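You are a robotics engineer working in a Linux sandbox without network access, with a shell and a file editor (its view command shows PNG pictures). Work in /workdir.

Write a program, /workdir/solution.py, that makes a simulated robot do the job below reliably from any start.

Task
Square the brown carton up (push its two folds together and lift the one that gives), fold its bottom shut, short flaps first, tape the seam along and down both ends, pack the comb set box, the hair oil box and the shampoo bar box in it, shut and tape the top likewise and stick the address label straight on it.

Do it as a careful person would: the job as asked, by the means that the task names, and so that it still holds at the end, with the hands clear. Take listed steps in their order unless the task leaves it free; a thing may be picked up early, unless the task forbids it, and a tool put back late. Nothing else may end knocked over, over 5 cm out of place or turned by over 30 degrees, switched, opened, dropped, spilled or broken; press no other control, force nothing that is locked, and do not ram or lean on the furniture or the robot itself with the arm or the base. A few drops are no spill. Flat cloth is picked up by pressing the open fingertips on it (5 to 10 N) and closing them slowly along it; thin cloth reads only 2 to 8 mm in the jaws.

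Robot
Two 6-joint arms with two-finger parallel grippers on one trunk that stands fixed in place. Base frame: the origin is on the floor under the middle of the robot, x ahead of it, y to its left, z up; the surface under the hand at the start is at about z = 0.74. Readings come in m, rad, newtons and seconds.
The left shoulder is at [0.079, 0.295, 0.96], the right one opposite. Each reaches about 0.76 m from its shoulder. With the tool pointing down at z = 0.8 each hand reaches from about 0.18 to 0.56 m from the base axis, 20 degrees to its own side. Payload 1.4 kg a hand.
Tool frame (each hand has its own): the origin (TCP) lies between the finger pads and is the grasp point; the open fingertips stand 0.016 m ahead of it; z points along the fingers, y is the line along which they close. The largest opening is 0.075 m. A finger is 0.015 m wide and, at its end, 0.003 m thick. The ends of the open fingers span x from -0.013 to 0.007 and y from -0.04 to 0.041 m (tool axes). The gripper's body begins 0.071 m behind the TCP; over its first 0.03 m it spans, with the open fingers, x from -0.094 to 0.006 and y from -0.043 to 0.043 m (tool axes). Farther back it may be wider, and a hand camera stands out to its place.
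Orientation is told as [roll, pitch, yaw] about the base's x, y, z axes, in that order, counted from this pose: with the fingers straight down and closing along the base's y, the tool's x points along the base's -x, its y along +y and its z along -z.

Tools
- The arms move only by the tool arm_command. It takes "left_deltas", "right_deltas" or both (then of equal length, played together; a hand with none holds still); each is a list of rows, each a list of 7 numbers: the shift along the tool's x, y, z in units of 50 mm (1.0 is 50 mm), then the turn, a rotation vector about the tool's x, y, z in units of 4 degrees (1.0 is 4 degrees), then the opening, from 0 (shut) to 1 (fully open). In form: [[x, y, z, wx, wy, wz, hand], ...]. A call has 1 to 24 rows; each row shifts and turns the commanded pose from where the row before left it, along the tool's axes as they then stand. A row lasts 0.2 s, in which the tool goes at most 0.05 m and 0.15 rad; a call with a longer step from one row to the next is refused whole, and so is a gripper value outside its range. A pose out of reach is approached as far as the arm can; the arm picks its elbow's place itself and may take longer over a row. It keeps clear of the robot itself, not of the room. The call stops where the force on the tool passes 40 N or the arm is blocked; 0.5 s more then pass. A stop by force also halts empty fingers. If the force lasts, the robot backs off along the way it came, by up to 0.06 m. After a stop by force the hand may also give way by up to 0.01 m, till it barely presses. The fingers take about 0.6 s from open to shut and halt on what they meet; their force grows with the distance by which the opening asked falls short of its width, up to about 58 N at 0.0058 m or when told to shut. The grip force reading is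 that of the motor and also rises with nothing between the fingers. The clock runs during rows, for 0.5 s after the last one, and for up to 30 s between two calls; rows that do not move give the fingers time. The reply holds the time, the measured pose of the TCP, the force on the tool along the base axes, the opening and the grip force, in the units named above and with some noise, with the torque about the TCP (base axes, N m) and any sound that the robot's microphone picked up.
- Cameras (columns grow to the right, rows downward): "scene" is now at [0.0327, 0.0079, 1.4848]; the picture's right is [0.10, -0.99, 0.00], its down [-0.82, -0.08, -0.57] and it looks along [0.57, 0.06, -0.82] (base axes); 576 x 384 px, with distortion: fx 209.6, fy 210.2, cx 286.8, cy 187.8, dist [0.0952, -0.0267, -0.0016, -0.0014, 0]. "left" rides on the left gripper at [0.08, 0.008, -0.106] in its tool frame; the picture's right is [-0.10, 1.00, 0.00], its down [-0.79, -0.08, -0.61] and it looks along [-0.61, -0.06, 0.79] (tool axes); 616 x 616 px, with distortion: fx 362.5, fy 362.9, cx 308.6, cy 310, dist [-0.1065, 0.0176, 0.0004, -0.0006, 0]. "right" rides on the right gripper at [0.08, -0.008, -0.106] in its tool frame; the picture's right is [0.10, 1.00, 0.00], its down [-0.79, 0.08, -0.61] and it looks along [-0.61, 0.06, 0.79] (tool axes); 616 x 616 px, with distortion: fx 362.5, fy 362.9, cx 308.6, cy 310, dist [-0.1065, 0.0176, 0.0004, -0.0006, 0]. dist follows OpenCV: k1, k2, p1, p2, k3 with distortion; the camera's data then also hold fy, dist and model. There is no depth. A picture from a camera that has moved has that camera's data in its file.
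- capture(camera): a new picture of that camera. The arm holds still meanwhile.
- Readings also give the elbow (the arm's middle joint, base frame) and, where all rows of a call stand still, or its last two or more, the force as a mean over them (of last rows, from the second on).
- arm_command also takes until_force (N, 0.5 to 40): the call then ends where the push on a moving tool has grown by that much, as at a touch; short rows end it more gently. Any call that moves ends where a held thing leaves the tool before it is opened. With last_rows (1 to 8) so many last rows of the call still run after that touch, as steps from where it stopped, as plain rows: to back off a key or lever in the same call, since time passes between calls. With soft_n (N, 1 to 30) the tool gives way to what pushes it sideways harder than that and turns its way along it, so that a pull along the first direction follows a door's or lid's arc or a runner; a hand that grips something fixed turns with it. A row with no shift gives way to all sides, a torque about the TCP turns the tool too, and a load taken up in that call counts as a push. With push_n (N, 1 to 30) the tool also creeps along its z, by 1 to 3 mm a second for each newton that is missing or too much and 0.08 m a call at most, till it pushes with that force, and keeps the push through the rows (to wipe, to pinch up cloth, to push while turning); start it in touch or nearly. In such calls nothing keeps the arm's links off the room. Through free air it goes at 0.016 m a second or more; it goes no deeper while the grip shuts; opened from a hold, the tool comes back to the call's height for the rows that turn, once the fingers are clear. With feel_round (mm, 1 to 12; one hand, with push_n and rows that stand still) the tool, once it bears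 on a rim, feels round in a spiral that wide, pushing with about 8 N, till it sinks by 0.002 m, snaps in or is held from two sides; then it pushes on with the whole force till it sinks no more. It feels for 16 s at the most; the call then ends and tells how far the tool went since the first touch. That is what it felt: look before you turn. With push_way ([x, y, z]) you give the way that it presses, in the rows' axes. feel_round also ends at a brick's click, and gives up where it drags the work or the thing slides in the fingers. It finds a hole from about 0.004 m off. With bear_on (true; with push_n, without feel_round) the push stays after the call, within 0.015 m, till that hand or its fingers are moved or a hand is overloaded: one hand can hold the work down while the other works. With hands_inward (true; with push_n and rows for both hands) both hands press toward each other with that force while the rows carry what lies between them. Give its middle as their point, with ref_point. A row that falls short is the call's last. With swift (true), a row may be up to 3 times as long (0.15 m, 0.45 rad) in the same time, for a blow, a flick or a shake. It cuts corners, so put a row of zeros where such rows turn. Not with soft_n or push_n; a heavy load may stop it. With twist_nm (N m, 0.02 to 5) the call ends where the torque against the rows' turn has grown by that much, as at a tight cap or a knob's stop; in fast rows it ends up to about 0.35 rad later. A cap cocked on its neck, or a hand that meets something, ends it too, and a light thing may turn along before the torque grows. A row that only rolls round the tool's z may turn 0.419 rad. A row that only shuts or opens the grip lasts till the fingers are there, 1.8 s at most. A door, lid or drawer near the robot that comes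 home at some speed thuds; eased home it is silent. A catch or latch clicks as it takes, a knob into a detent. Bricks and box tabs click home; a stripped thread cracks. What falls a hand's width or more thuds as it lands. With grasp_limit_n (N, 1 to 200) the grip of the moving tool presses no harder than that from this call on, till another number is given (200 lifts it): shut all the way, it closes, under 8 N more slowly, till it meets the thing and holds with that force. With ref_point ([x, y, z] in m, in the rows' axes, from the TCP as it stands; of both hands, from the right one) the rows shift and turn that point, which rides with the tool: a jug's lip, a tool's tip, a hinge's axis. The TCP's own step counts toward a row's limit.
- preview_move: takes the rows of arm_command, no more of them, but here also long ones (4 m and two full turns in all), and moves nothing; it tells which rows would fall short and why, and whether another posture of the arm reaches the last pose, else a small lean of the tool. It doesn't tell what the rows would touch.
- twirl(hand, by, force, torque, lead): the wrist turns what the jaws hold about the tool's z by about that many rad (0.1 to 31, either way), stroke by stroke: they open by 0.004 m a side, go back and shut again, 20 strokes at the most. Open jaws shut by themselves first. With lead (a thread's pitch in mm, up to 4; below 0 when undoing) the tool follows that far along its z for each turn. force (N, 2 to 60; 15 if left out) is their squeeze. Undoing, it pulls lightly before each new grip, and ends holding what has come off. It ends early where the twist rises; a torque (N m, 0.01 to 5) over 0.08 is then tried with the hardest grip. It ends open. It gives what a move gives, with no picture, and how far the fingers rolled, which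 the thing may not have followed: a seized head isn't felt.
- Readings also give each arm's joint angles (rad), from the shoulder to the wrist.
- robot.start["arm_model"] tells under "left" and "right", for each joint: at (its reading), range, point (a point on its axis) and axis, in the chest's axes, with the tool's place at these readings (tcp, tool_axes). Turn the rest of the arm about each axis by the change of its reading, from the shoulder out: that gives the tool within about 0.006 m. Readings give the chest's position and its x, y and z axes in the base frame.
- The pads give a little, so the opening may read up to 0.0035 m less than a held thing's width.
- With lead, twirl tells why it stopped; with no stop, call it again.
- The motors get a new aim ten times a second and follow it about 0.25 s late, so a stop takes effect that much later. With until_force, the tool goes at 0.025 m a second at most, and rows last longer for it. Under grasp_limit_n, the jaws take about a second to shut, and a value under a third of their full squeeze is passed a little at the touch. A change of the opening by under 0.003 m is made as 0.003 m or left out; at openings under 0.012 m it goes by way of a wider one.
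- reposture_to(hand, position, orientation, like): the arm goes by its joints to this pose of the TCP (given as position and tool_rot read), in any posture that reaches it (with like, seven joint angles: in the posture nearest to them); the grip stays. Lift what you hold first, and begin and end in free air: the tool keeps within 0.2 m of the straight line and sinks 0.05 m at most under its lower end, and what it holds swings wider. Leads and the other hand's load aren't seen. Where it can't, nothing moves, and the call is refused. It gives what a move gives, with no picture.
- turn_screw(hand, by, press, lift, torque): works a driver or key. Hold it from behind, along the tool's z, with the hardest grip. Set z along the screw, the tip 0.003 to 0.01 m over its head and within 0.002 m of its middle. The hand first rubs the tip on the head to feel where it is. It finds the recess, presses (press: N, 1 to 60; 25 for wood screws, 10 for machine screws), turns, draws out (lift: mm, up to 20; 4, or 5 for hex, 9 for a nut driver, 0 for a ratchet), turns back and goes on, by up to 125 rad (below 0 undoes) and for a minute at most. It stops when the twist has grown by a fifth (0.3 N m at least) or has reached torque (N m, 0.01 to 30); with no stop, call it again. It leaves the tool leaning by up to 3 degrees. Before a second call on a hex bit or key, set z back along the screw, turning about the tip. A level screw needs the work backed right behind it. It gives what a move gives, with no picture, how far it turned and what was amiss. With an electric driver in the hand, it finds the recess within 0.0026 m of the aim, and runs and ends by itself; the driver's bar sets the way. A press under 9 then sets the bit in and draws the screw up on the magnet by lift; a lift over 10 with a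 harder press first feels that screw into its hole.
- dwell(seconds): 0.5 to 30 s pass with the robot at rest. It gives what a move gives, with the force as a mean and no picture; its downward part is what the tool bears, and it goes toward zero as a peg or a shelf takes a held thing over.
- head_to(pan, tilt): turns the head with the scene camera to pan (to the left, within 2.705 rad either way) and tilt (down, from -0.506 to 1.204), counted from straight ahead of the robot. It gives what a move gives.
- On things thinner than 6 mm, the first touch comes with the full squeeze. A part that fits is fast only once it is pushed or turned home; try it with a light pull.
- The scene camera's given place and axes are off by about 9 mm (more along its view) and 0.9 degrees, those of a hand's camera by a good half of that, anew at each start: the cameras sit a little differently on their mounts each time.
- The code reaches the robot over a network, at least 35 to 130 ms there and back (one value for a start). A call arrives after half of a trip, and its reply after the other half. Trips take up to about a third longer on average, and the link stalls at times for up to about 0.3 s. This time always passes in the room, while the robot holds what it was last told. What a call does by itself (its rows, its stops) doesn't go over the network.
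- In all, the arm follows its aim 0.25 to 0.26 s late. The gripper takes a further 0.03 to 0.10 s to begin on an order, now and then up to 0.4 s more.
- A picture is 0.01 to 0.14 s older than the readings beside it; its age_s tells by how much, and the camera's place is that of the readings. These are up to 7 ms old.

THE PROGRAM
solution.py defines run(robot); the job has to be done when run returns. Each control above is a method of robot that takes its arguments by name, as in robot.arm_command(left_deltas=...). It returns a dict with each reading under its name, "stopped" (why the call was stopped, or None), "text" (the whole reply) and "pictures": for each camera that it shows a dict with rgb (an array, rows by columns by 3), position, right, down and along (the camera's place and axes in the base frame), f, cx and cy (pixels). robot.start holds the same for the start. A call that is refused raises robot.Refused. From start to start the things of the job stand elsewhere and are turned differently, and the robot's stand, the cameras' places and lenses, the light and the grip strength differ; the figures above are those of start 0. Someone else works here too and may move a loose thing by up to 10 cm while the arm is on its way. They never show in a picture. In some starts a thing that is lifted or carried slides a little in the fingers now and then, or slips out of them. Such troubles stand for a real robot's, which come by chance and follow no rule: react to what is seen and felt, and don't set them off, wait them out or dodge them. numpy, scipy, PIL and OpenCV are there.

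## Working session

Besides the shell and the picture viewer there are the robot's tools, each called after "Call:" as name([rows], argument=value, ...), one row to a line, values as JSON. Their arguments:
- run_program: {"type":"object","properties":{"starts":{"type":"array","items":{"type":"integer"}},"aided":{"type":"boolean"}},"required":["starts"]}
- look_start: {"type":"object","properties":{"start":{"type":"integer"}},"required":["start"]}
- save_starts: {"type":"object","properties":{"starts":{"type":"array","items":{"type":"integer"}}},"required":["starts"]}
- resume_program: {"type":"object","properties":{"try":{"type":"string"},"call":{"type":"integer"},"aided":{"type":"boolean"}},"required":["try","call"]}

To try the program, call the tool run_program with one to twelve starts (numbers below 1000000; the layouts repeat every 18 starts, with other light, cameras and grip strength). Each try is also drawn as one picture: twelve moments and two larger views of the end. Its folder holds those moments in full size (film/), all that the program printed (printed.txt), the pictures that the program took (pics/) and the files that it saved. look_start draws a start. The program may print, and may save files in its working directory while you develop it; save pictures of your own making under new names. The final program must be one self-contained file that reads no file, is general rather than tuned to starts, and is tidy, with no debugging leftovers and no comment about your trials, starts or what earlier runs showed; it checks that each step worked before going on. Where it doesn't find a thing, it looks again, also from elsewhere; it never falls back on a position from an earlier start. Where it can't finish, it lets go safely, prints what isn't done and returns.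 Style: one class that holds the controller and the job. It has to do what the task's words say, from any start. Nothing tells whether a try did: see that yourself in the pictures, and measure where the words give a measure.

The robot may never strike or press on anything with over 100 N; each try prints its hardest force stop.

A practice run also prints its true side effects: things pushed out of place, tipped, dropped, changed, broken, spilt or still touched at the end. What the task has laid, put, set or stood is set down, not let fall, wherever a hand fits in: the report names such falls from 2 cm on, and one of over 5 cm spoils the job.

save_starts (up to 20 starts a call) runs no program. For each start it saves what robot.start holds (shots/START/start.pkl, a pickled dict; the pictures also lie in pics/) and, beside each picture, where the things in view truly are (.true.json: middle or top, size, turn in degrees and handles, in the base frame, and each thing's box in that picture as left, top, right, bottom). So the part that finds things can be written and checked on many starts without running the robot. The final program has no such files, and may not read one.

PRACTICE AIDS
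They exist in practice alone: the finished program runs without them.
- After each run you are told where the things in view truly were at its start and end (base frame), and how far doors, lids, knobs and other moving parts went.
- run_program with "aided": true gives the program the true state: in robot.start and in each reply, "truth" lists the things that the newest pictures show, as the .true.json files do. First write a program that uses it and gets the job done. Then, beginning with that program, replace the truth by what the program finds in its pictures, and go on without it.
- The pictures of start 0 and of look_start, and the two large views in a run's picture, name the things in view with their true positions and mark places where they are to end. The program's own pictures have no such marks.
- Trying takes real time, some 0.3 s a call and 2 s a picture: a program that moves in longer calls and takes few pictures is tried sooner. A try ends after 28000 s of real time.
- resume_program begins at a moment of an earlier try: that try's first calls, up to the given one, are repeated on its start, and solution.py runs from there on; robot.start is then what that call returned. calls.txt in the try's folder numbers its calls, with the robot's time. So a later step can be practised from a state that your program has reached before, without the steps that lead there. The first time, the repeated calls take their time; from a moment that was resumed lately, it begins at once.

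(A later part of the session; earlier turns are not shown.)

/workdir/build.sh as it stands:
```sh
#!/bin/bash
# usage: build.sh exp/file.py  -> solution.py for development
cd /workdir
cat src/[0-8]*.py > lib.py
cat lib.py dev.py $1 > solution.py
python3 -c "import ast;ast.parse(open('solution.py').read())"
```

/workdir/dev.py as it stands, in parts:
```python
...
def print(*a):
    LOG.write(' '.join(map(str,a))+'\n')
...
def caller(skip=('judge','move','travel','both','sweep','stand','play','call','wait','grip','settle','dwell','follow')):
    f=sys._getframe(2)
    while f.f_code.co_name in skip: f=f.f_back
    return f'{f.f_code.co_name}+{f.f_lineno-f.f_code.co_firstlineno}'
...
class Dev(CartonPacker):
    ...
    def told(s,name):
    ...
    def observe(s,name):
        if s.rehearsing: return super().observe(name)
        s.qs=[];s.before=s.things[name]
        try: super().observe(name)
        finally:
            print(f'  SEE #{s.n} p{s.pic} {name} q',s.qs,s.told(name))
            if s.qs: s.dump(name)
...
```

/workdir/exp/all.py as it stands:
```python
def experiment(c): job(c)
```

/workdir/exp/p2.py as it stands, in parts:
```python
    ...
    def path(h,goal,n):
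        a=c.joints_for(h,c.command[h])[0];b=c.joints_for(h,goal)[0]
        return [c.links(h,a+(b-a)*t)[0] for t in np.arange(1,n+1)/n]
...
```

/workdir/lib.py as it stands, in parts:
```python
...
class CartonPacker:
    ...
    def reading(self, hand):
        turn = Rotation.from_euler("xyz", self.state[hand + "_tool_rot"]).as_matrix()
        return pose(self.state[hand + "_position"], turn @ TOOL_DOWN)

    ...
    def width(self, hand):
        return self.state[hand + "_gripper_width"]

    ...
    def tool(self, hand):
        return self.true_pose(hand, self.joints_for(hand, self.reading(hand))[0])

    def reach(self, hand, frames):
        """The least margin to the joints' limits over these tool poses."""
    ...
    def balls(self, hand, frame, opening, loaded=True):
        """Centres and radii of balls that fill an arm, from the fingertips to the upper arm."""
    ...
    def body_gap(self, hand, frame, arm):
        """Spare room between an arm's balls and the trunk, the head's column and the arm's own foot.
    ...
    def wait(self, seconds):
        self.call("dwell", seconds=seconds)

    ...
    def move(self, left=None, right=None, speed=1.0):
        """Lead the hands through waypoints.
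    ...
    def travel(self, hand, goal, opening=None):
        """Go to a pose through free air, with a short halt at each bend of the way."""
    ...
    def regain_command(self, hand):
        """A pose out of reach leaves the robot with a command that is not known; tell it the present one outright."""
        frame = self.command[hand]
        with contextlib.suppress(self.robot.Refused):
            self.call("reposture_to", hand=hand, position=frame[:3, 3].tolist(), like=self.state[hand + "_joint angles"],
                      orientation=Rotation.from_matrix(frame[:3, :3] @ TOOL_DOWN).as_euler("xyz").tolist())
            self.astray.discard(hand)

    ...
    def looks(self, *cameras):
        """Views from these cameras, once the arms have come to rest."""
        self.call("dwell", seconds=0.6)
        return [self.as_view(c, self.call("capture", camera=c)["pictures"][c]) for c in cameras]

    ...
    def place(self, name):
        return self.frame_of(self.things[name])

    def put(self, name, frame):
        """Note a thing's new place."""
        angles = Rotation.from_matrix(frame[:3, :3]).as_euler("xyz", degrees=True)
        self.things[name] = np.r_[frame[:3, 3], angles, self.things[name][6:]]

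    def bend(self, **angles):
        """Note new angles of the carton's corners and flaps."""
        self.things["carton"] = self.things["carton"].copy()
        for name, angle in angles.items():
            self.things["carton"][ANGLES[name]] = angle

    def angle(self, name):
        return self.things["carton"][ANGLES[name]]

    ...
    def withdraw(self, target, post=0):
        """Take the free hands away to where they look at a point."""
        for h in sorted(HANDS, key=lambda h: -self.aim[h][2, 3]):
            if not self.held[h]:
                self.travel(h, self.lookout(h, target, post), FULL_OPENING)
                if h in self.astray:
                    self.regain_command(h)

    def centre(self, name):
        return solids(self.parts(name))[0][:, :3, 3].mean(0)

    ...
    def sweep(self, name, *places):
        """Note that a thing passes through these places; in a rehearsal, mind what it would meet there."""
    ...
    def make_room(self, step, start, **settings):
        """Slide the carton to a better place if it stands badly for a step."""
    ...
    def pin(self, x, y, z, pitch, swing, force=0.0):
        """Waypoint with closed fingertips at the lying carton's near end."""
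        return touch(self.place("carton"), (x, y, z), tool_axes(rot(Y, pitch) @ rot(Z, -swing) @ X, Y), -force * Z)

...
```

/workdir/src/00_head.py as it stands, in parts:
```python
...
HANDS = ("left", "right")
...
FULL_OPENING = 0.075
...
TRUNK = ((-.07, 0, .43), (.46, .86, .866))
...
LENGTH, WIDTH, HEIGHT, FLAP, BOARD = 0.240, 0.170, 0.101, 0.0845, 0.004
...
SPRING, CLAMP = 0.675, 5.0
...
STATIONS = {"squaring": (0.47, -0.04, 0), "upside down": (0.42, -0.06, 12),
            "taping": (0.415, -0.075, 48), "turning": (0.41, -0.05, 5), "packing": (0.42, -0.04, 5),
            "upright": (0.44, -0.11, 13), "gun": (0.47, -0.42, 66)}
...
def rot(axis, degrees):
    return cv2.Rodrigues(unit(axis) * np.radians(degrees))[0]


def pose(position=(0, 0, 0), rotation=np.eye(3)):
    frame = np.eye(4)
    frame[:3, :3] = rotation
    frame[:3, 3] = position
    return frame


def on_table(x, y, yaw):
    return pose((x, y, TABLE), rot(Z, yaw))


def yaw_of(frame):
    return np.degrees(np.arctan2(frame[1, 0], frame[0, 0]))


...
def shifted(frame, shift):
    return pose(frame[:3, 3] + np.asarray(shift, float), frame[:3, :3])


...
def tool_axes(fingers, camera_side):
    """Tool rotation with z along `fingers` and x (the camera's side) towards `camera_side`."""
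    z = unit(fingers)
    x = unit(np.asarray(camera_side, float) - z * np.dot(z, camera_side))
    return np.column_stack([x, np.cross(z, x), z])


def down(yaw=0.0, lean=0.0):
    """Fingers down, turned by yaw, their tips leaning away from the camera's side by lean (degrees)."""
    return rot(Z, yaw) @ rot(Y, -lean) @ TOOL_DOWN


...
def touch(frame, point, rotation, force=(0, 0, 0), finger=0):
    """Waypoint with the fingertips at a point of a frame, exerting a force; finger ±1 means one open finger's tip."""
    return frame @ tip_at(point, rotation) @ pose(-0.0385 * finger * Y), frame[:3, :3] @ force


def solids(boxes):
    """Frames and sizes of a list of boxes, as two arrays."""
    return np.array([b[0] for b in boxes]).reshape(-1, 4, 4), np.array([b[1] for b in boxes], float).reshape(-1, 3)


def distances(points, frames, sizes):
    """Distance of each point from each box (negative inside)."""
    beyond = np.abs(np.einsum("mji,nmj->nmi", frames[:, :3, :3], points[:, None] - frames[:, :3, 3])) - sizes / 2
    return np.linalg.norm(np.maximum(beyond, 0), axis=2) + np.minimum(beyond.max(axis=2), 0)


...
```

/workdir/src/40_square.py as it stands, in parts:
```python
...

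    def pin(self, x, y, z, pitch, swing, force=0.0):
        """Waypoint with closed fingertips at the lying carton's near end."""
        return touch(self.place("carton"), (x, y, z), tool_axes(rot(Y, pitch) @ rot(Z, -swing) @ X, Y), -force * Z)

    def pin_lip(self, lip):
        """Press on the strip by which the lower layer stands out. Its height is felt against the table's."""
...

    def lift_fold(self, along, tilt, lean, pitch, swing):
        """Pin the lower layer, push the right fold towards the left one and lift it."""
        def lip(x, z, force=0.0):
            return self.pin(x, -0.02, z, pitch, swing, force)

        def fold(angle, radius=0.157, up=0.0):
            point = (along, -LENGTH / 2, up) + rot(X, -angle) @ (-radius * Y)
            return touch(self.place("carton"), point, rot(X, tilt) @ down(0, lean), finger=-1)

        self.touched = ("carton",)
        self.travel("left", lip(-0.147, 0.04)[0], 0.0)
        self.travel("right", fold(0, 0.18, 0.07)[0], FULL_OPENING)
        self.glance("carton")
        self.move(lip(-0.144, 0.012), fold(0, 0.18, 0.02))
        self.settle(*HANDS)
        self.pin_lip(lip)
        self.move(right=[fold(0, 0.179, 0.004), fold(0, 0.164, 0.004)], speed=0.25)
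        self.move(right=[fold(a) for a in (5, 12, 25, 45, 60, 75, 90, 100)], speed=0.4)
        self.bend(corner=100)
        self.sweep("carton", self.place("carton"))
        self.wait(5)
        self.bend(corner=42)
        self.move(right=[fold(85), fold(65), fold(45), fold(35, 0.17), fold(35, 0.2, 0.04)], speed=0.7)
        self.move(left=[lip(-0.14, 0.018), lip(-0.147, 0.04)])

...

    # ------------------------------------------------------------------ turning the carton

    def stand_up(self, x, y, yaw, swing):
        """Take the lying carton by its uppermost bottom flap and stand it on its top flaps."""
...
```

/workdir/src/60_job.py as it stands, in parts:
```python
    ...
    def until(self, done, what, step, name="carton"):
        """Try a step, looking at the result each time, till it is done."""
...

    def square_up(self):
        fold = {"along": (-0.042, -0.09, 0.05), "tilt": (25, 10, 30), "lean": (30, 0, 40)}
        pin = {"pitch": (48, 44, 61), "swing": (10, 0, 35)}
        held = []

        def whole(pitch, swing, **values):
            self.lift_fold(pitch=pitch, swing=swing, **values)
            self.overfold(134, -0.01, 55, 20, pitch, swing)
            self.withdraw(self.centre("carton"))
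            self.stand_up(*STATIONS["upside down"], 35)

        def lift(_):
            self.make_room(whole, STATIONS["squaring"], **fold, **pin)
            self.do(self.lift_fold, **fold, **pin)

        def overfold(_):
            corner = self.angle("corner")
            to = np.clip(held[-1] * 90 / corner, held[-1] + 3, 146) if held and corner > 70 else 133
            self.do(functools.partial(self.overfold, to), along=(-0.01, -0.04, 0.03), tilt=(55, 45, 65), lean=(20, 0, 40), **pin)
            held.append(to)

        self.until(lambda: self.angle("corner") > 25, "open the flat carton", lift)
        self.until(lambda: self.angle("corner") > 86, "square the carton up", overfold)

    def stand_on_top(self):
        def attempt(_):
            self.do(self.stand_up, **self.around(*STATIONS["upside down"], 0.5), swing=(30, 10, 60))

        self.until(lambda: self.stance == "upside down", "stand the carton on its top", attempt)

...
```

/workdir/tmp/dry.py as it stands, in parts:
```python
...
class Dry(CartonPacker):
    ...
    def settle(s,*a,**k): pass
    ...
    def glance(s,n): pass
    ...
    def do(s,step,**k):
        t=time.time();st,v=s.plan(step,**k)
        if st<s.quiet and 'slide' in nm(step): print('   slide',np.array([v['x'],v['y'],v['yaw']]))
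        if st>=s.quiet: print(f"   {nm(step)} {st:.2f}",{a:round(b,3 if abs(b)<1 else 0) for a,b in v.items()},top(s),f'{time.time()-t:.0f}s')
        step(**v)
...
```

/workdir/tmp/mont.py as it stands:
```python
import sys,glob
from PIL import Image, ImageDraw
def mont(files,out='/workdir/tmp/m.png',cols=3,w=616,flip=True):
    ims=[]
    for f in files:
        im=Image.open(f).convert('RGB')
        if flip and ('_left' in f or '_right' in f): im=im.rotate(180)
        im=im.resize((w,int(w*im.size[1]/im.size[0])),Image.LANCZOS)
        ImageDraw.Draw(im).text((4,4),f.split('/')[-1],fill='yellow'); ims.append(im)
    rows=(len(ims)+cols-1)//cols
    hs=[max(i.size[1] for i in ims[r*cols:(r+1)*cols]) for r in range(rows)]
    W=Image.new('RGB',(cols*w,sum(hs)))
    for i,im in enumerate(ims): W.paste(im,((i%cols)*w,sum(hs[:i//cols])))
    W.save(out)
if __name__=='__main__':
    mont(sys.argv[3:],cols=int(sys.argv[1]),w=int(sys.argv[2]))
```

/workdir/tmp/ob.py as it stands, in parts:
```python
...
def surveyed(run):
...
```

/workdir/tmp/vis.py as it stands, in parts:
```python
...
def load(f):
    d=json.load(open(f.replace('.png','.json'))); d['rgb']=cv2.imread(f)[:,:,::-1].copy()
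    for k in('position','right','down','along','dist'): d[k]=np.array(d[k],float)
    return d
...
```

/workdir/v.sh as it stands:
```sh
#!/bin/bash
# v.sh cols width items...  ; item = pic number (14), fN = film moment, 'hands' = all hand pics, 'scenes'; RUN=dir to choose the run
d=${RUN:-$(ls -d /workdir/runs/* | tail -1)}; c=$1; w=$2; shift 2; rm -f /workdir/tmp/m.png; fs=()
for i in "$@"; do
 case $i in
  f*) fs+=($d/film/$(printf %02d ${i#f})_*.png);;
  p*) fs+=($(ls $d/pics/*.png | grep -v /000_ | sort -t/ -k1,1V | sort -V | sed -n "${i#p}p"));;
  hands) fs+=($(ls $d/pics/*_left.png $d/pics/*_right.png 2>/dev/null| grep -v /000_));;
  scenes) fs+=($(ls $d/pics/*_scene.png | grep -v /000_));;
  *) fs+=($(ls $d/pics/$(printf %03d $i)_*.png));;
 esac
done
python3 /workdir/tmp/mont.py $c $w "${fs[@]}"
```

View /workdir/tmp/m.png

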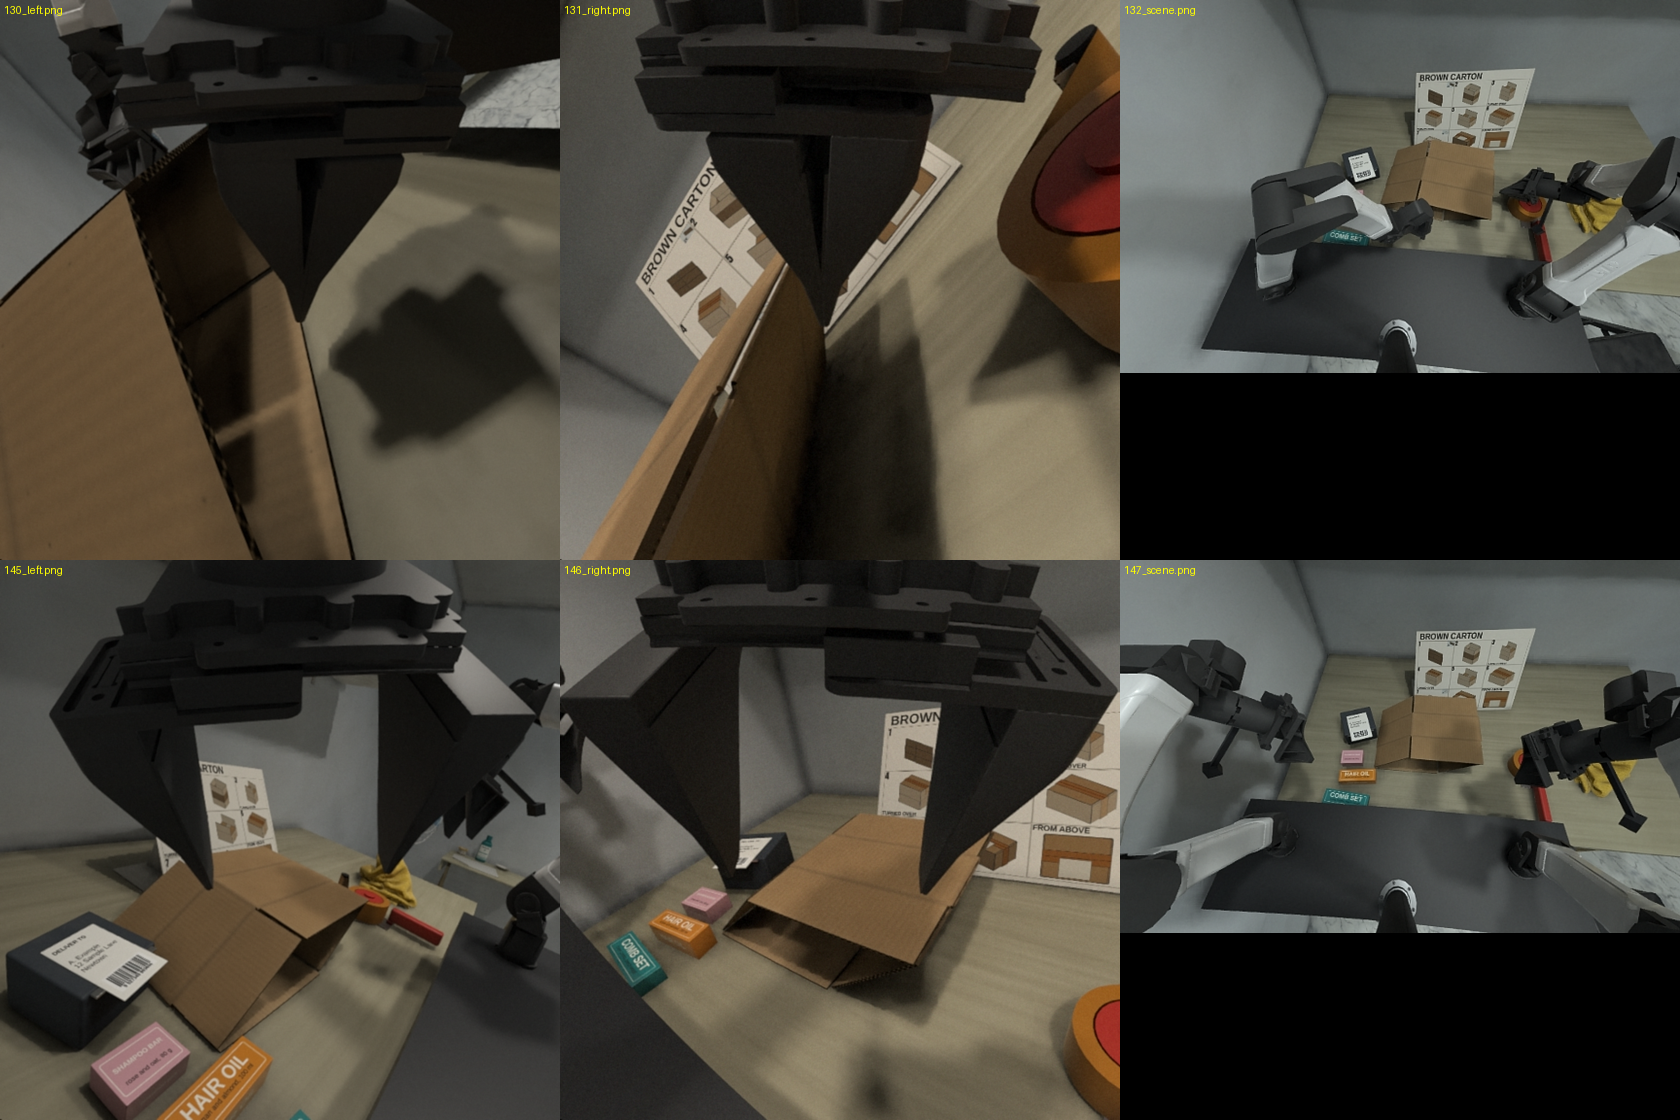

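```bash
cd /workdir && ./build.sh exp/all.py; cat tmp/dry.py; cat > tmp/h1.py <<'E'
import sys;sys.path.insert(0,'/workdir/tmp')
from ob import *
c,V=surveyed('070_start13')
print({k:(v[0][:3,3].round(3),round(yaw_of(v[0]),1),v[1]) for k,v in c.fixtures.items()});print({k:v[[0,1,5]].round(3) for k,v in c.things.items()})
c.rehearsing=True;c.opening['left']=0
for yaw in (0,-10,-20):
  c.put('carton',on_table(.448,-.044,yaw))
  for y in (.03,):
    for p in (44,48,52,56):
        row=[]
        for sw in (-15,0,15,30,45):
            deep=-.139+.087*np.cos(np.radians(sw))*np.cos(np.radians(p))-.043*np.sin(np.radians(p))
            f,F=c.pin(deep,y,.006,p,sw,9);c.push['left']=F
            arm=c.balls('left',f,0);tr=distances(arm[0],*solids([(pose(TRUNK[0]),TRUNK[1])]))[:,0]-arm[1]
            row.append(f"in{(deep+.137)*1e3:3.0f} body{c.body_gap('left',f,arm)*1e3:4.0f} tr{tr[:-8].min()*1e3:3.0f}@{tr[:-8].argmin()} r{c.reach('left',[f]):5.2f}")
        print(yaw,p,' | '.join(row))
E
python3 tmp/h1.py
```

```text
# offline run of the whole job on the model: python3 tmp/dry.py layouts [stages]
import sys,json,glob,pickle,time,os;sys.path.insert(0,'/workdir')
from lib import *
np.set_printoptions(precision=3,suppress=True,linewidth=220,legacy='1.25')
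def nm(f): return getattr(f,'__name__',None) or f.func.__name__+str(tuple(round(a,3) if isinstance(a,float) else a for a in f.args))
def top(c): return ' '.join(f"{'-'.join(k) if isinstance(k,tuple) else k}={v:.1f}@{c.where.get(k)}" for k,v in sorted(c.strains.items(),key=lambda t:-t[1]) if v>.15)
class Dry(CartonPacker):
    quiet=.5
    def call(s,*a,**k): return s.state
    def play(s,rows):
        for h in rows: s.opening[h],s.push[h],s.aim[h]=rows[h][-1]
    where={}
    def strain(s,w,m,c):
        if s.tolerated==np.inf and max(0,1-m/c)**2>s.strains.get(w,0):
            f=sys._getframe(1)
            while f.f_code.co_name in('judge','move','travel','both','sweep','follow','stand'): f=f.f_back
            s.where[w]=f'{f.f_code.co_name}+{f.f_lineno-f.f_code.co_firstlineno}'
        super().strain(w,m,c)
    def way(s,h,goal,op):
        t=time.time();r=super().way(h,goal,op)
        if r is None or time.time()-t>3:
            f=sys._getframe(2);P=[s.aim[h]]+list(s.by_joints(h,s.motor_angles(h,s.aim[h]),s.motor_angles(h,goal)));B=[s.balls(h,p,op) for p in P];o=HANDS[h=='left'];o=s.balls(o,s.aim[o],s.opening[o])
            G={'arms':[s.gap_between(b,o)-.012 for b in B],'body':[s.body_gap(h,p,b) for p,b in zip(P,B)],**{n:[(distances(b[0],*solids(x))-b[1][:,None]).min() for b in B] for n,x in s.obstacles().items()}}
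            print('   NO WAY' if r is None else '   slow way',h,f'{f.f_code.co_name}+{f.f_lineno-f.f_code.co_firstlineno}',{k:np.array([g[0],min(g),g[-1]]) for k,g in G.items() if min(g)<.025},round(s.reach(h,[s.aim[h]]),2),round(s.reach(h,[goal]),2),f'{time.time()-t:.0f}s')
        return r
    def settle(s,*a,**k): pass
    def miss(s,h): return 0*Z
    def tool(s,h): return s.aim[h]
    def pin_lip(s,lip):
        with contextlib.suppress(Failed) if not s.rehearsing else contextlib.nullcontext(): super().pin_lip(lip)
    def check(s,c,m):
        if 'fingers' not in m: super().check(c,m)
    def observe(s,n): s.withdraw(s.centre(n))
    def glance(s,n): pass
    def back_off(s): raise Failed('gave up')
    def do(s,step,**k):
        t=time.time();st,v=s.plan(step,**k)
        if st<s.quiet and 'slide' in nm(step): print('   slide',np.array([v['x'],v['y'],v['yaw']]))
        if st>=s.quiet: print(f"   {nm(step)} {st:.2f}",{a:round(b,3 if abs(b)<1 else 0) for a,b in v.items()},top(s),f'{time.time()-t:.0f}s')
        step(**v)
    def station(s,step,start,**k):
        t=time.time();r=super().station(step,start,**k)
        if r[0]>=s.quiet: print(f'     station {nm(step)} {r[0]:.2f}',np.array(r[1]),top(s),f'{time.time()-t:.0f}s')
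        return r
def layout(n):
    class R: start=pickle.load(open(f'/workdir/shots/{n}/start.pkl','rb'))
    c=Dry(R);f=sorted(glob.glob(f'/workdir/tmp/lay_{n}.pkl'))
    if f:
        d=pickle.load(open(f[0],'rb'));c.__dict__.update({k:d[k] for k in('things','fixtures','errors','table_corner')})
    else:
        T={t['name']:t for f in glob.glob(f'/workdir/shots/{n}/pics/*.true.json') for t in json.load(open(f))['things']}
        b=T['brown carton'];c.things['carton']=np.r_[b['centre'][:2],TABLE,0,0,b['yaw']+90,2,0,0,0,0];C=c.place('carton')
        g=T.get('red tape gun',dict(centre=apply(C,(0,-.37,0)),yaw=b['yaw']+90));c.things['gun']=np.r_[g['centre'][:2],TABLE,0,0,g['yaw']]
        for k in[*BOXES,'label']: t=T[k if k!='label' else 'address label'];c.things[k]=np.r_[t['centre'],0,0,t['yaw']+90]
        c.note_feeder();c.table_corner=pose((0,0,0))@C@pose((-.19,.48,0))
        c.fixtures['table']=c.table_corner @ pose((1, -1, -0.1)), (2.02, 2, 0.2);c.fixtures['wall']=c.table_corner @ pose((0, 0.1, 0)), (4, 0.2, 2)
        c.fixtures['leaflet']=C@pose((.29,-.19,0),rot(Y,18))@pose((.04,0,.1425)),(.09,.44,.285)
    for h in HANDS: c.aim[h]=c.true_pose(h,np.radians(REST))
    return c
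if __name__=='__main__':
    for n in map(int,sys.argv[1].split(',')):
        c=layout(n);print('LAYOUT',n,c.things['carton'][[0,1,5]],'gun',c.things['gun'][[0,1,5]]);t=time.time()
        if len(sys.argv)>3: c.quiet=float(sys.argv[3])
        try:
            for st in c.stages()[:int(sys.argv[2]) if len(sys.argv)>2 else None]: st()
        except Failed as e: print('   FAILED in',nm(st),e)
        print(f'   {time.time()-t:.0f}s')
{'feeder': (array([0.481, 0.185, 0.777]), np.float64(23.2), (0.118, 0.12, 0.0745)), 'table': (array([ 1.13 , -0.612,  0.64 ]), np.float64(-3.0), (2.02, 2, 0.2)), 'wall': (array([0.188, 0.539, 0.74 ]), np.float64(-3.0), (4, 0.2, 2)), 'leaflet': (array([ 0.7  , -0.219,  0.863]), np.float64(5.0), (0.09, 0.44, 0.285)), 'cloth 4': (array([ 0.378, -0.72 ,  0.74 ]), np.float64(90.0), (0.2600000500679016, 0.19200000166893005, 0.07))}
{'carton': array([ 0.3  , -0.061, -1.381]), 'gun': array([ 0.324, -0.432, -1.757]), 'label': array([ 0.457,  0.175, 23.219]), 'comb set box': array([ 0.198,  0.194, -5.578]), 'hair oil box': array([0.278, 0.167, 5.618]), 'shampoo bar box': array([0.352, 0.201, 5.254])}
0 44 in 29 body  -3 tr 24@19 r 0.68 | in 31 body -15 tr 15@19 r 0.78 | in 29 body -22 tr 11@19 r 0.79 | in 22 body -24 tr  9@19 r 0.55 | in 12 body -34 tr-10@25 r 0.11
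0 48 in 22 body  -0 tr 27@19 r 0.74 | in 24 body -12 tr 21@19 r 0.84 | in 22 body -18 tr 18@19 r 0.80 | in 16 body -21 tr 15@19 r 0.56 | in  7 body -24 tr  1@25 r 0.21
0 52 in 16 body   2 tr 31@19 r 0.81 | in 18 body  -7 tr 28@19 r 0.91 | in 16 body -12 tr 26@19 r 0.82 | in 11 body -16 tr 22@19 r 0.57 | in  2 body -15 tr 11@25 r 0.30
0 56 in  9 body   6 tr 36@19 r 0.80 | in 11 body  -0 tr 35@19 r 0.97 | in  9 body  -4 tr 34@19 r 0.84 | in  4 body -10 tr 30@19 r 0.59 | in -3 body -11 tr 21@25 r 0.39
-10 44 in 29 body -10 tr 17@19 r 0.70 | in 31 body -14 tr 17@19 r 0.87 | in 29 body -13 tr 21@19 r 0.62 | in 22 body -11 tr 17@25 r 0.40 | in 12 body -28 tr  2@25 r 0.06
-10 48 in 22 body  -8 tr 20@19 r 0.76 | in 24 body -11 tr 22@19 r 0.89 | in 22 body -10 tr 27@19 r 0.63 | in 16 body  -4 tr 29@25 r 0.45 | in  7 body -17 tr 12@25 r 0.18
-10 52 in 16 body  -5 tr 24@19 r 0.82 | in 18 body  -6 tr 29@19 r 0.91 | in 16 body  -4 tr 34@19 r 0.65 | in 11 body   0 tr 39@19 r 0.46 | in  2 body  -6 tr 23@25 r 0.29
-10 56 in  9 body  -2 tr 29@19 r 0.88 | in 11 body   1 tr 36@19 r 0.94 | in  9 body   4 tr 42@19 r 0.68 | in  4 body   6 tr 46@19 r 0.48 | in -3 body   4 tr 33@25 r 0.36
-20 44 in 29 body -11 tr 18@19 r 0.76 | in 31 body  -7 tr 26@19 r 0.69 | in 29 body   2 tr 32@25 r 0.50 | in 22 body  -2 tr 28@25 r 0.37 | in 12 body  -5 tr 27@25 r 0.20
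-20 48 in 22 body  -9 tr 21@19 r 0.81 | in 24 body  -4 tr 31@19 r 0.71 | in 22 body   6 tr 43@19 r 0.52 | in 16 body  10 tr 40@25 r 0.40 | in  7 body   6 tr 38@25 r 0.33
-20 52 in 16 body  -6 tr 25@19 r 0.86 | in 18 body   1 tr 37@19 r 0.73 | in 16 body  11 tr 50@19 r 0.54 | in 11 body  22 tr 53@25 r 0.42 | in  2 body  16 tr 48@25 r 0.37
-20 56 in  9 body  -2 tr 30@19 r 0.91 | in 11 body   7 tr 43@19 r 0.76 | in  9 body  18 tr 57@19 r 0.57 | in  4 body  53 tr 65@25 r 0.44 | in -3 body  27 tr 59@25 r 0.39
```

```bash
cd /workdir && cat >> dev.py <<'E'
def resync(c,run_,call):
    c.__dict__.update(pickle.load(open(f'/workdir/runs/{run_}/obs_{call}.pkl','rb'))[0]);c.state=c.robot.start;c.n=call
    for h in HANDS: c.command[h]=c.reading(h);c.aim[h]=c.tool(h);c.drag[h]=np.zeros(6);c.push[h]=np.zeros(3);c.opening[h]=c.width(h);c.regain_command(h)
E
cat > exp/x1.py <<'E'
RESUME='070_start13 0'
def experiment(c):
    resync(c,'070_start13',109)
    C=c.place('carton')
    def wall(angle, off=0.005):
        point = (-0.0, -LENGTH / 2, 0) + rot(X, -angle) @ (0, -0.145, -off)
        return touch(C, point, rot(X, 55) @ down(0, 20))
    c.touched=('carton',)
    c.travel("right", shifted(wall(38)[0], C[:3, :3] @ (0, -0.045, 0.01)), 0.0)
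    def see(w):
        c.looks('scene');print(w,c.told('carton'))
    c.move(right=wall(38),speed=.5);see(38)
    a=38
    for b in (60,80,100,118,133):
        c.move(right=[wall(t) for t in np.linspace(a,b,4)[1:]],speed=.2);a=b;see(b)
    c.wait(15)
    c.move(right=[wall(t) for t in np.linspace(133,72,5)],speed=.5);see('end')
    c.bend(corner=90);c.observe('carton')
E
./build.sh exp/x1.py && python3 -c "import solution"
```

```text
(no output)
```

Call:
resume_program(try="070_start13", call=109, aided=true)

```text
start 13: the program ran to its end; ended at 239 s after 43 calls; force stops 0; side effects: none; picture: runs/071_start13/film.png
truly, at the start (base frame, m): brown carton middle [0.305, -0.059, 0.742], turned -91.0 degrees; comb set box middle [0.201, 0.193, 0.753], turned -96.0 degrees; brown carton inside top [0.26, -0.058, 0.828], turned -91.0 degrees; hair oil box middle [0.281, 0.167, 0.76], turned -84.0 degrees; shampoo bar box middle [0.355, 0.201, 0.756], turned -85.0 degrees; address label middle [0.46, 0.175, 0.815], turned -67.0 degrees; brown carton left wall middle [0.306, -0.024, 0.749], turned to 2.0 degrees (shut 90.0, open 0.0); brown carton left bottom flap middle [0.216, -0.022, 0.749], turned to 0.0 degrees (shut 90.0, open 0.0); brown carton front bottom flap middle [0.211, -0.057, 0.742], turned to 0.0 degrees (shut 90.0, open 0.0); brown carton left top flap middle [0.395, -0.026, 0.749], turned to 0.0 degrees (shut 90.0, open 0.0); brown carton front top flap middle [0.399, -0.061, 0.742], turned to 0.0 degrees (shut 90.0, open 0.0); brown carton back wall middle [0.301, -0.229, 0.752], turned to 178.0 degrees (shut 90.0, open 0.0); brown carton back bottom flap middle [0.207, -0.227, 0.752], turned to 0.0 degrees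 (shut 90.0, open 0.0); brown carton back top flap middle [0.395, -0.231, 0.752], turned to 0.0 degrees (shut 90.0, open 0.0); label feeder middle [0.484, 0.185, 0.777], turned -67.0 degrees; red tape gun middle [0.331, -0.431, 0.769], turned -1.0 degrees
truly, at the end (base frame, m): brown carton middle [0.455, -0.014, 0.742], turned -100.0 degrees; comb set box middle [0.201, 0.193, 0.753], turned -96.0 degrees; brown carton inside top [0.411, -0.006, 0.828], turned -100.0 degrees; hair oil box middle [0.281, 0.167, 0.76], turned -84.0 degrees; shampoo bar box middle [0.355, 0.201, 0.756], turned -85.0 degrees; address label middle [0.46, 0.175, 0.815], turned -67.0 degrees; brown carton back bottom flap middle [0.339, -0.125, 0.853], turned to 1.4 degrees (shut 90.0, open 0.0); brown carton right bottom flap middle [0.333, -0.181, 0.797], turned to 0.4 degrees (shut 90.0, open 0.0); brown carton back wall middle [0.432, -0.142, 0.854], turned to 140.2 degrees (shut 90.0, open 0.0); brown carton right wall middle [0.421, -0.197, 0.797], turned to 39.8 degrees (shut 90.0, open 0.0); red tape gun middle [0.334, -0.439, 0.769], turned -4.0 degrees; brown carton back top flap middle [0.524, -0.159, 0.854], turned to 0.0 degrees (shut 90.0, open 0.0); brown carton right top flap middle [0.51, -0.214, 0.797], turned to -0.0 degrees (shut 90.0, open 0.0); brown carton left bottom flap middle [0.377, 0.057, 0.799], turned to 0.2 degrees (shut 90.0, open 0.0); label feeder middle [0.484, 0.186, 0.777], turned -67.0 degrees; brown carton left wall middle [0.465, 0.041, 0.8], turned to 39.8 degrees (shut 90.0, open 0.0)
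truly, parts that move: brown carton left wall turns from 90 (shut) to 0 (open) degrees: 2 at the start, 2 to 99.7 on the way, 39.8 at the end; brown carton left bottom flap turns from 90 (shut) to 0 (open) degrees: 0 at the start, 0 to 0.2 on the way, 0.2 at the end; brown carton front bottom flap turns from 90 (shut) to 0 (open) degrees: 0 at the start, 0 to 0 on the way, 0 at the end; brown carton left top flap turns from 90 (shut) to 0 (open) degrees: 0 at the start, 0 to 0 on the way, -0 at the end; brown carton front top flap turns from 90 (shut) to 0 (open) degrees: 0 at the start, 0 to 0 on the way, 0 at the end; brown carton back wall turns from 90 (shut) to 0 (open) degrees: 178 at the start, 80.3 to 178 on the way, 140.2 at the end; brown carton back bottom flap turns from 90 (shut) to 0 (open) degrees: 0 at the start, 0 to 1.6 on the way, 1.4 at the end; brown carton back top flap turns from 90 (shut) to 0 (open) degrees: 0 at the start, 0 to 0 on the way, 0 at the end
```

```bash
cd /workdir && cat runs/071_start13/log.txt | cut -c1-200; RUN=runs/071_start13 ./v.sh 4 440 scenes
```

```text
       .#112 experiment+7 r miss [-4.  2. -2.] F [ 1.  1. -1.] w 0
       .#113 experiment+10 r miss [-1.  1. -0.] F [ 1.  1. -1.] w 0
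38 [ 0.448 -0.044] -9.9 [38.  0.  0.  0.  0.] TRUE W=39 bb=1 off [-3. -0.] 0.1 tilt 0
       .#116 experiment+13 r miss [-2. -0. -4.] F [1. 1. 0.] w 0
60 [ 0.448 -0.044] -9.9 [38.  0.  0.  0.  0.] TRUE W=51 bb=1 off [ -6. -21.] 0.1 tilt 0
       .#119 experiment+13 r miss [-1. -1. -2.] F [ 1.  1. -0.] w 0
80 [ 0.448 -0.044] -9.9 [38.  0.  0.  0.  0.] TRUE W=68 bb=1 off [ -8. -30.] 0.1 tilt 0
       .#122 experiment+13 r miss [-3. -2. -4.] F [ 1.  2. -1.] w 0
100 [ 0.448 -0.044] -9.9 [38.  0.  0.  0.  0.] TRUE W=83 bb=1 off [-10. -29.] 0.1 tilt 4
       .#125 experiment+13 r miss [ 1. -3. -2.] F [ 1.  2. -1.] w 0
118 [ 0.448 -0.044] -9.9 [38.  0.  0.  0.  0.] TRUE W=59 bb=1 off [-17. -46.] -2.9 tilt 31
       .#128 experiment+13 r miss [ 44. -27.  24.] F [ 3. 13. -8.] w 0
133 [ 0.448 -0.044] -9.9 [38.  0.  0.  0.  0.] TRUE W=56 bb=1 off [-43. -52.] -16.9 tilt 33
       .#132 experiment+15 r miss [-1. -2. -3.] F [-1. -1.  1.] w 0
end [ 0.448 -0.044] -9.9 [38.  0.  0.  0.  0.] TRUE W=54 bb=1 off [-11. -31.] -0.9 tilt 3
  SEE #152 p16 carton q [0.39, 0.18, 0.14, 0.49, 0.17, 0.12, 0.48, 0.3, 0.09] [ 0.451 -0.023] -11.1 [45.  0.  0.  0.  0.] TRUE W=40 bb=1 off [-4. -9.] -1.1 tilt 0
```

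View /workdir/tmp/m.png

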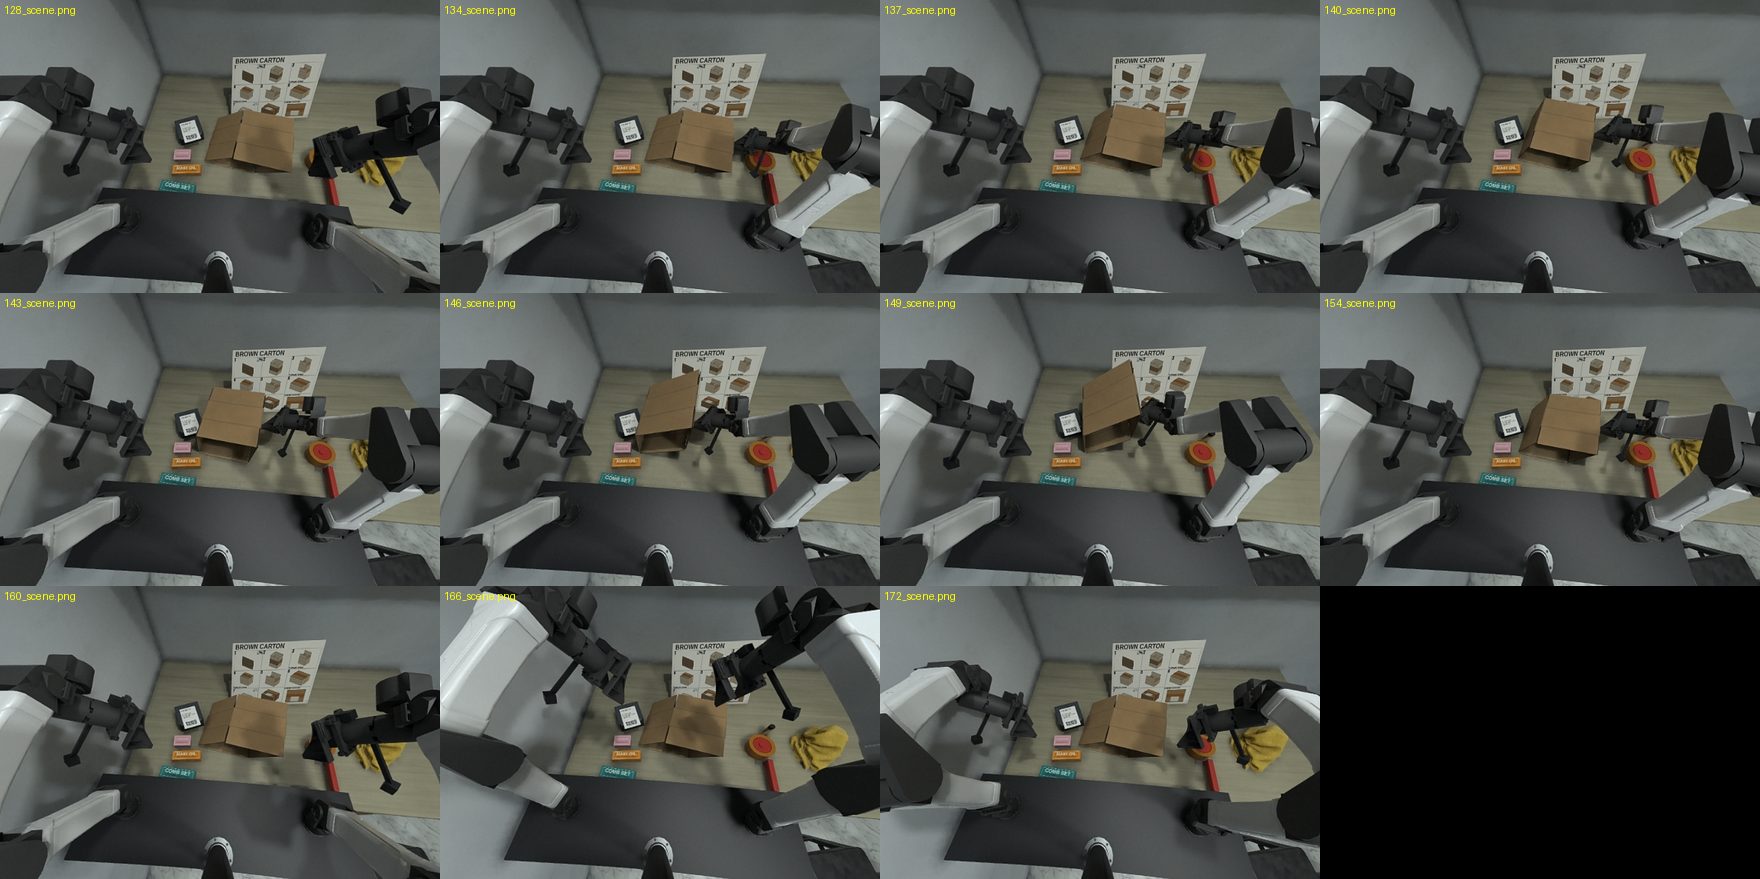

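```bash
cd /workdir && python3 - <<'E'
import re
s=open('src/40_square.py').read()
a=s.index('    def pin(self, x, y, z');b=s.index('    def pin_lip')
s=s[:a]+s[b:]
a=s.index('    def lift_fold');b=s.index('    # ------------------------------------------------------------------ turning the carton')
s=s[:a]+'''    def open_up(self, to, along, tilt, lean, pitch, swing):
        """Pin the lower layer, push the right fold towards the left one and lift it.

        Then, with the fingers astride that fold, hold the walls well past square, so that they spring back to square.
        """
        carton, start = self.place("carton"), self.angle("corner")

        def lip(x, z, force=0.0):
            return touch(carton, (x, -0.02, z), tool_axes(rot(Y, pitch) @ rot(Z, -swing) @ X, Y), -force * Z)

        def fold(angle, gap=0.0, up=0.0):
            point = (along, -LENGTH / 2 - gap, up) + rot(X, -angle) @ (-0.157 * Y)
            return touch(carton, point, rot(X, tilt) @ down(0, lean), finger=-1)

        def astride(angle, force=0.0, gap=0.0, up=0.0):
            over = 0.072 - 0.013 * np.tan(np.radians(angle - 90)) - gap
            point = (along, over - LENGTH / 2, 0.007 + up) + rot(X, -angle) @ (-WIDTH * Y)
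            return touch(carton, point, rot(X, 10) @ down(0, min(lean, 25)), -force * Z, finger=1)

        self.touched = ("carton",)
        if start < 75:
            start *= start > 10
            self.travel("left", lip(-0.147, 0.04)[0], 0.0)
            self.travel("right", fold(start, 0.023, 0.07)[0], FULL_OPENING)
            self.glance("carton")
            self.move(lip(-0.144, 0.012), fold(start, 0.023, 0.02))
            self.settle(*HANDS)
            self.pin_lip(lip)
            self.move(right=[fold(start, 0.022, 0.004), fold(start, 0.007, 0.004)], speed=0.25)
            self.move(right=[fold(a) for a in (5, 12, 25, 45, 60, 75, 90, 100) if a > start], speed=0.4)
            self.bend(corner=100)
            self.move(right=[astride(100), astride(100, 4)], speed=0.4)
            self.move(left=[lip(-0.14, 0.018), lip(-0.15, 0.04)])
        else:
            self.travel("right", astride(start, 0, 0.012, 0.05)[0], FULL_OPENING)
            self.glance("carton")
            self.move(right=[astride(start, 0, 0.012, 0.003), astride(start), astride(start, 4)], speed=0.4)
        self.move(right=[astride(a, f) for a, f in zip(np.linspace(self.angle("corner"), to, 5)[1:], (4, 3, 2, 1))], speed=0.4)
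        self.bend(corner=to)
        self.sweep("carton", carton)
        self.wait(15)
        self.bend(corner=SPRING * to)
        self.move(right=[astride(a, 0, 0, 0.002) for a in np.linspace(to, 100, 4)] + [astride(85, 0, 0, 0.01), astride(85, 0, 0.01, 0.05)], speed=0.4)

'''+s[b:]
open('src/40_square.py','w').write(s)
s=open('src/60_job.py').read()
a=s.index('    def square_up');b=s.index('    def stand_on_top')
s=s[:a]+'''    def square_up(self):
        settings = {"along": (-0.042, -0.09, 0.05), "tilt": (25, 10, 30), "lean": (28, 0, 40), "pitch": (48, 44, 61), "swing": (10, 0, 35)}
        held = []

        def whole(**values):
            self.open_up(133, **values)
            self.withdraw(self.centre("carton"))
            self.stand_up(*STATIONS["upside down"], 35)

        def attempt(_):
            corner = self.angle("corner")
            to = np.clip(held[-1] * 90 / corner, held[-1] + 3, 146) if held and corner > 70 else 133
            if corner < 20:
                self.make_room(whole, STATIONS["squaring"], **settings)
            self.do(functools.partial(self.open_up, to), **settings)
            held.append(to)

        self.until(lambda: self.angle("corner") > 86, "square the carton up", attempt)

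'''+s[b:]
open('src/60_job.py','w').write(s)
E
cat > exp/x1.py <<'E'
RESUME='070_start13 0'
def experiment(c):
    resync(c,'070_start13',81)
    c.make_room=lambda *a,**k:None
    play=c.play
    def p2(rows):
        play(rows)
        if c.angle('corner')>50 and 'open_up' in caller(('move','judge','p2')): c.looks('scene');print(c.told('carton'))
    c.play=p2
    c.square_up();del c.play,c.make_room
    c.stand_on_top()
E
./build.sh exp/x1.py && python3 -c "import solution" && python3 -u tmp/dry.py 13,0 2 0
```

```text
LAYOUT 13 [ 0.301 -0.061 -1.314] gun [ 0.325 -0.432 -1.416]
     station whole 3.58 [ 0.451 -0.028 -9.85 ] carton-feeder=1.5@open_up+39 carton-label=1.0@open_up+39 carton-leaflet=0.8@stand_up+10 left-body=0.2@press+1 11s
   slide_flat 5.96 {'x': 0.449, 'y': -0.033, 'yaw': -11.0, 'along': 0.036, 'tilt': 10.0, 'lean': 5.0} right-gun=4.4@slide_flat+14 left-feeder=1.0@slide_flat+18 carton-leaflet=0.4@slide_flat+17 5s
   open_up(133,) 3.31 {'along': -0.017, 'tilt': 17.0, 'lean': 10.0, 'pitch': 61.0, 'swing': 23.0} carton-feeder=1.5@open_up+39 carton-label=1.0@open_up+39 carton-leaflet=0.4@open_up+39 left-body=0.4@press+1 7s
   stand_up 0.51 {'x': 0.42, 'y': -0.06, 'yaw': 12.0, 'swing': 30.0} carton-leaflet=0.5@stand_up+10 0s
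   37s
LAYOUT 0 [ 0.482 -0.039  1.051] gun [ 0.476 -0.408  1.299]
     station whole 0.46 [ 0.491 -0.04  -8.07 ] carton-comb set box=0.3@open_up+39 12s
   slide_flat 0.14 {'x': 0.492, 'y': -0.038, 'yaw': -8.0, 'along': -0.036, 'tilt': 10.0, 'lean': 32.0}  5s
   open_up(133,) 0.53 {'along': -0.028, 'tilt': 25.0, 'lean': 25.0, 'pitch': 50.0, 'swing': 12.0} carton-comb set box=0.4@open_up+39 7s
   stand_up 0.00 {'x': 0.42, 'y': -0.06, 'yaw': 12.0, 'swing': 30.0}  0s
   37s
```

Call:
resume_program(try="070_start13", call=81, aided=true)

```text
start 13: the program ran to its end; ended at 223 s after 65 calls; force stops 0; side effects: none; picture: runs/072_start13/film.png
truly, at the start (base frame, m): brown carton middle [0.305, -0.059, 0.742], turned -91.0 degrees; comb set box middle [0.201, 0.193, 0.753], turned -96.0 degrees; brown carton inside top [0.26, -0.058, 0.828], turned -91.0 degrees; hair oil box middle [0.281, 0.167, 0.76], turned -84.0 degrees; shampoo bar box middle [0.355, 0.201, 0.756], turned -85.0 degrees; address label middle [0.46, 0.175, 0.815], turned -67.0 degrees; brown carton left wall middle [0.306, -0.024, 0.749], turned to 2.0 degrees (shut 90.0, open 0.0); brown carton left bottom flap middle [0.216, -0.022, 0.749], turned to 0.0 degrees (shut 90.0, open 0.0); brown carton front bottom flap middle [0.211, -0.057, 0.742], turned to 0.0 degrees (shut 90.0, open 0.0); brown carton left top flap middle [0.395, -0.026, 0.749], turned to 0.0 degrees (shut 90.0, open 0.0); brown carton front top flap middle [0.399, -0.061, 0.742], turned to 0.0 degrees (shut 90.0, open 0.0); brown carton back wall middle [0.301, -0.229, 0.752], turned to 178.0 degrees (shut 90.0, open 0.0); brown carton back bottom flap middle [0.207, -0.227, 0.752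], turned to 0.0 degrees (shut 90.0, open 0.0); brown carton back top flap middle [0.395, -0.231, 0.752], turned to 0.0 degrees (shut 90.0, open 0.0); label feeder middle [0.484, 0.185, 0.777], turned -67.0 degrees; red tape gun middle [0.331, -0.431, 0.769], turned -1.0 degrees
truly, at the end (base frame, m): brown carton middle [0.318, -0.08, 0.876], turned -76.0 degrees; comb set box middle [0.201, 0.193, 0.753], turned -96.0 degrees; brown carton inside top [0.402, -0.06, 0.921], turned -76.0 degrees; hair oil box middle [0.281, 0.167, 0.76], turned -84.0 degrees; shampoo bar box middle [0.355, 0.201, 0.756], turned -85.0 degrees; address label middle [0.46, 0.175, 0.815], turned -67.0 degrees; brown carton front bottom flap middle [0.319, -0.08, 0.97], turned to 0.4 degrees (shut 90.0, open 0.0); brown carton right bottom flap middle [0.43, -0.173, 0.966], turned to 0.0 degrees (shut 90.0, open 0.0); brown carton left bottom flap middle [0.372, 0.063, 0.966], turned to 0.7 degrees (shut 90.0, open 0.0); brown carton right wall middle [0.431, -0.173, 0.876], turned to 93.2 degrees (shut 90.0, open 0.0); brown carton left wall middle [0.372, 0.063, 0.876], turned to 93.2 degrees (shut 90.0, open 0.0); brown carton front top flap middle [0.32, -0.08, 0.783], turned to 1.9 degrees (shut 90.0, open 0.0); brown carton right top flap middle [0.43, -0.173, 0.787], turned to -0.0 degrees (shut 90.0, open 0.0); brown carton back bottom flap middle [0.483, -0.03, 0.97], turned to 2.3 degrees (shut 90.0, open 0.0); brown carton left top flap middle [0.372, 0.063, 0.787], turned to 0.0 degrees (shut 90.0, open 0.0); red tape gun middle [0.334, -0.439, 0.769], turned -4.0 degrees
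truly, parts that move: brown carton left wall turns from 90 (shut) to 0 (open) degrees: 2 at the start, 2 to 135 on the way, 93.2 at the end; brown carton left bottom flap turns from 90 (shut) to 0 (open) degrees: 0 at the start, 0 to 0.7 on the way, 0.7 at the end; brown carton front bottom flap turns from 90 (shut) to 0 (open) degrees: 0 at the start, 0 to 0.4 on the way, 0.4 at the end; brown carton left top flap turns from 90 (shut) to 0 (open) degrees: 0 at the start, 0 to 0 on the way, 0 at the end; brown carton front top flap turns from 90 (shut) to 0 (open) degrees: 0 at the start, 0 to 1.9 on the way, 1.9 at the end; brown carton back wall turns from 90 (shut) to 0 (open) degrees: 178 at the start, 45 to 178 on the way, 86.8 at the end; brown carton back bottom flap turns from 90 (shut) to 0 (open) degrees: 0 at the start, -10.9 to 15.3 on the way, 2.3 at the end; brown carton back top flap turns from 90 (shut) to 0 (open) degrees: 0 at the start, 0 to 0.3 on the way, 0.3 at the end
```

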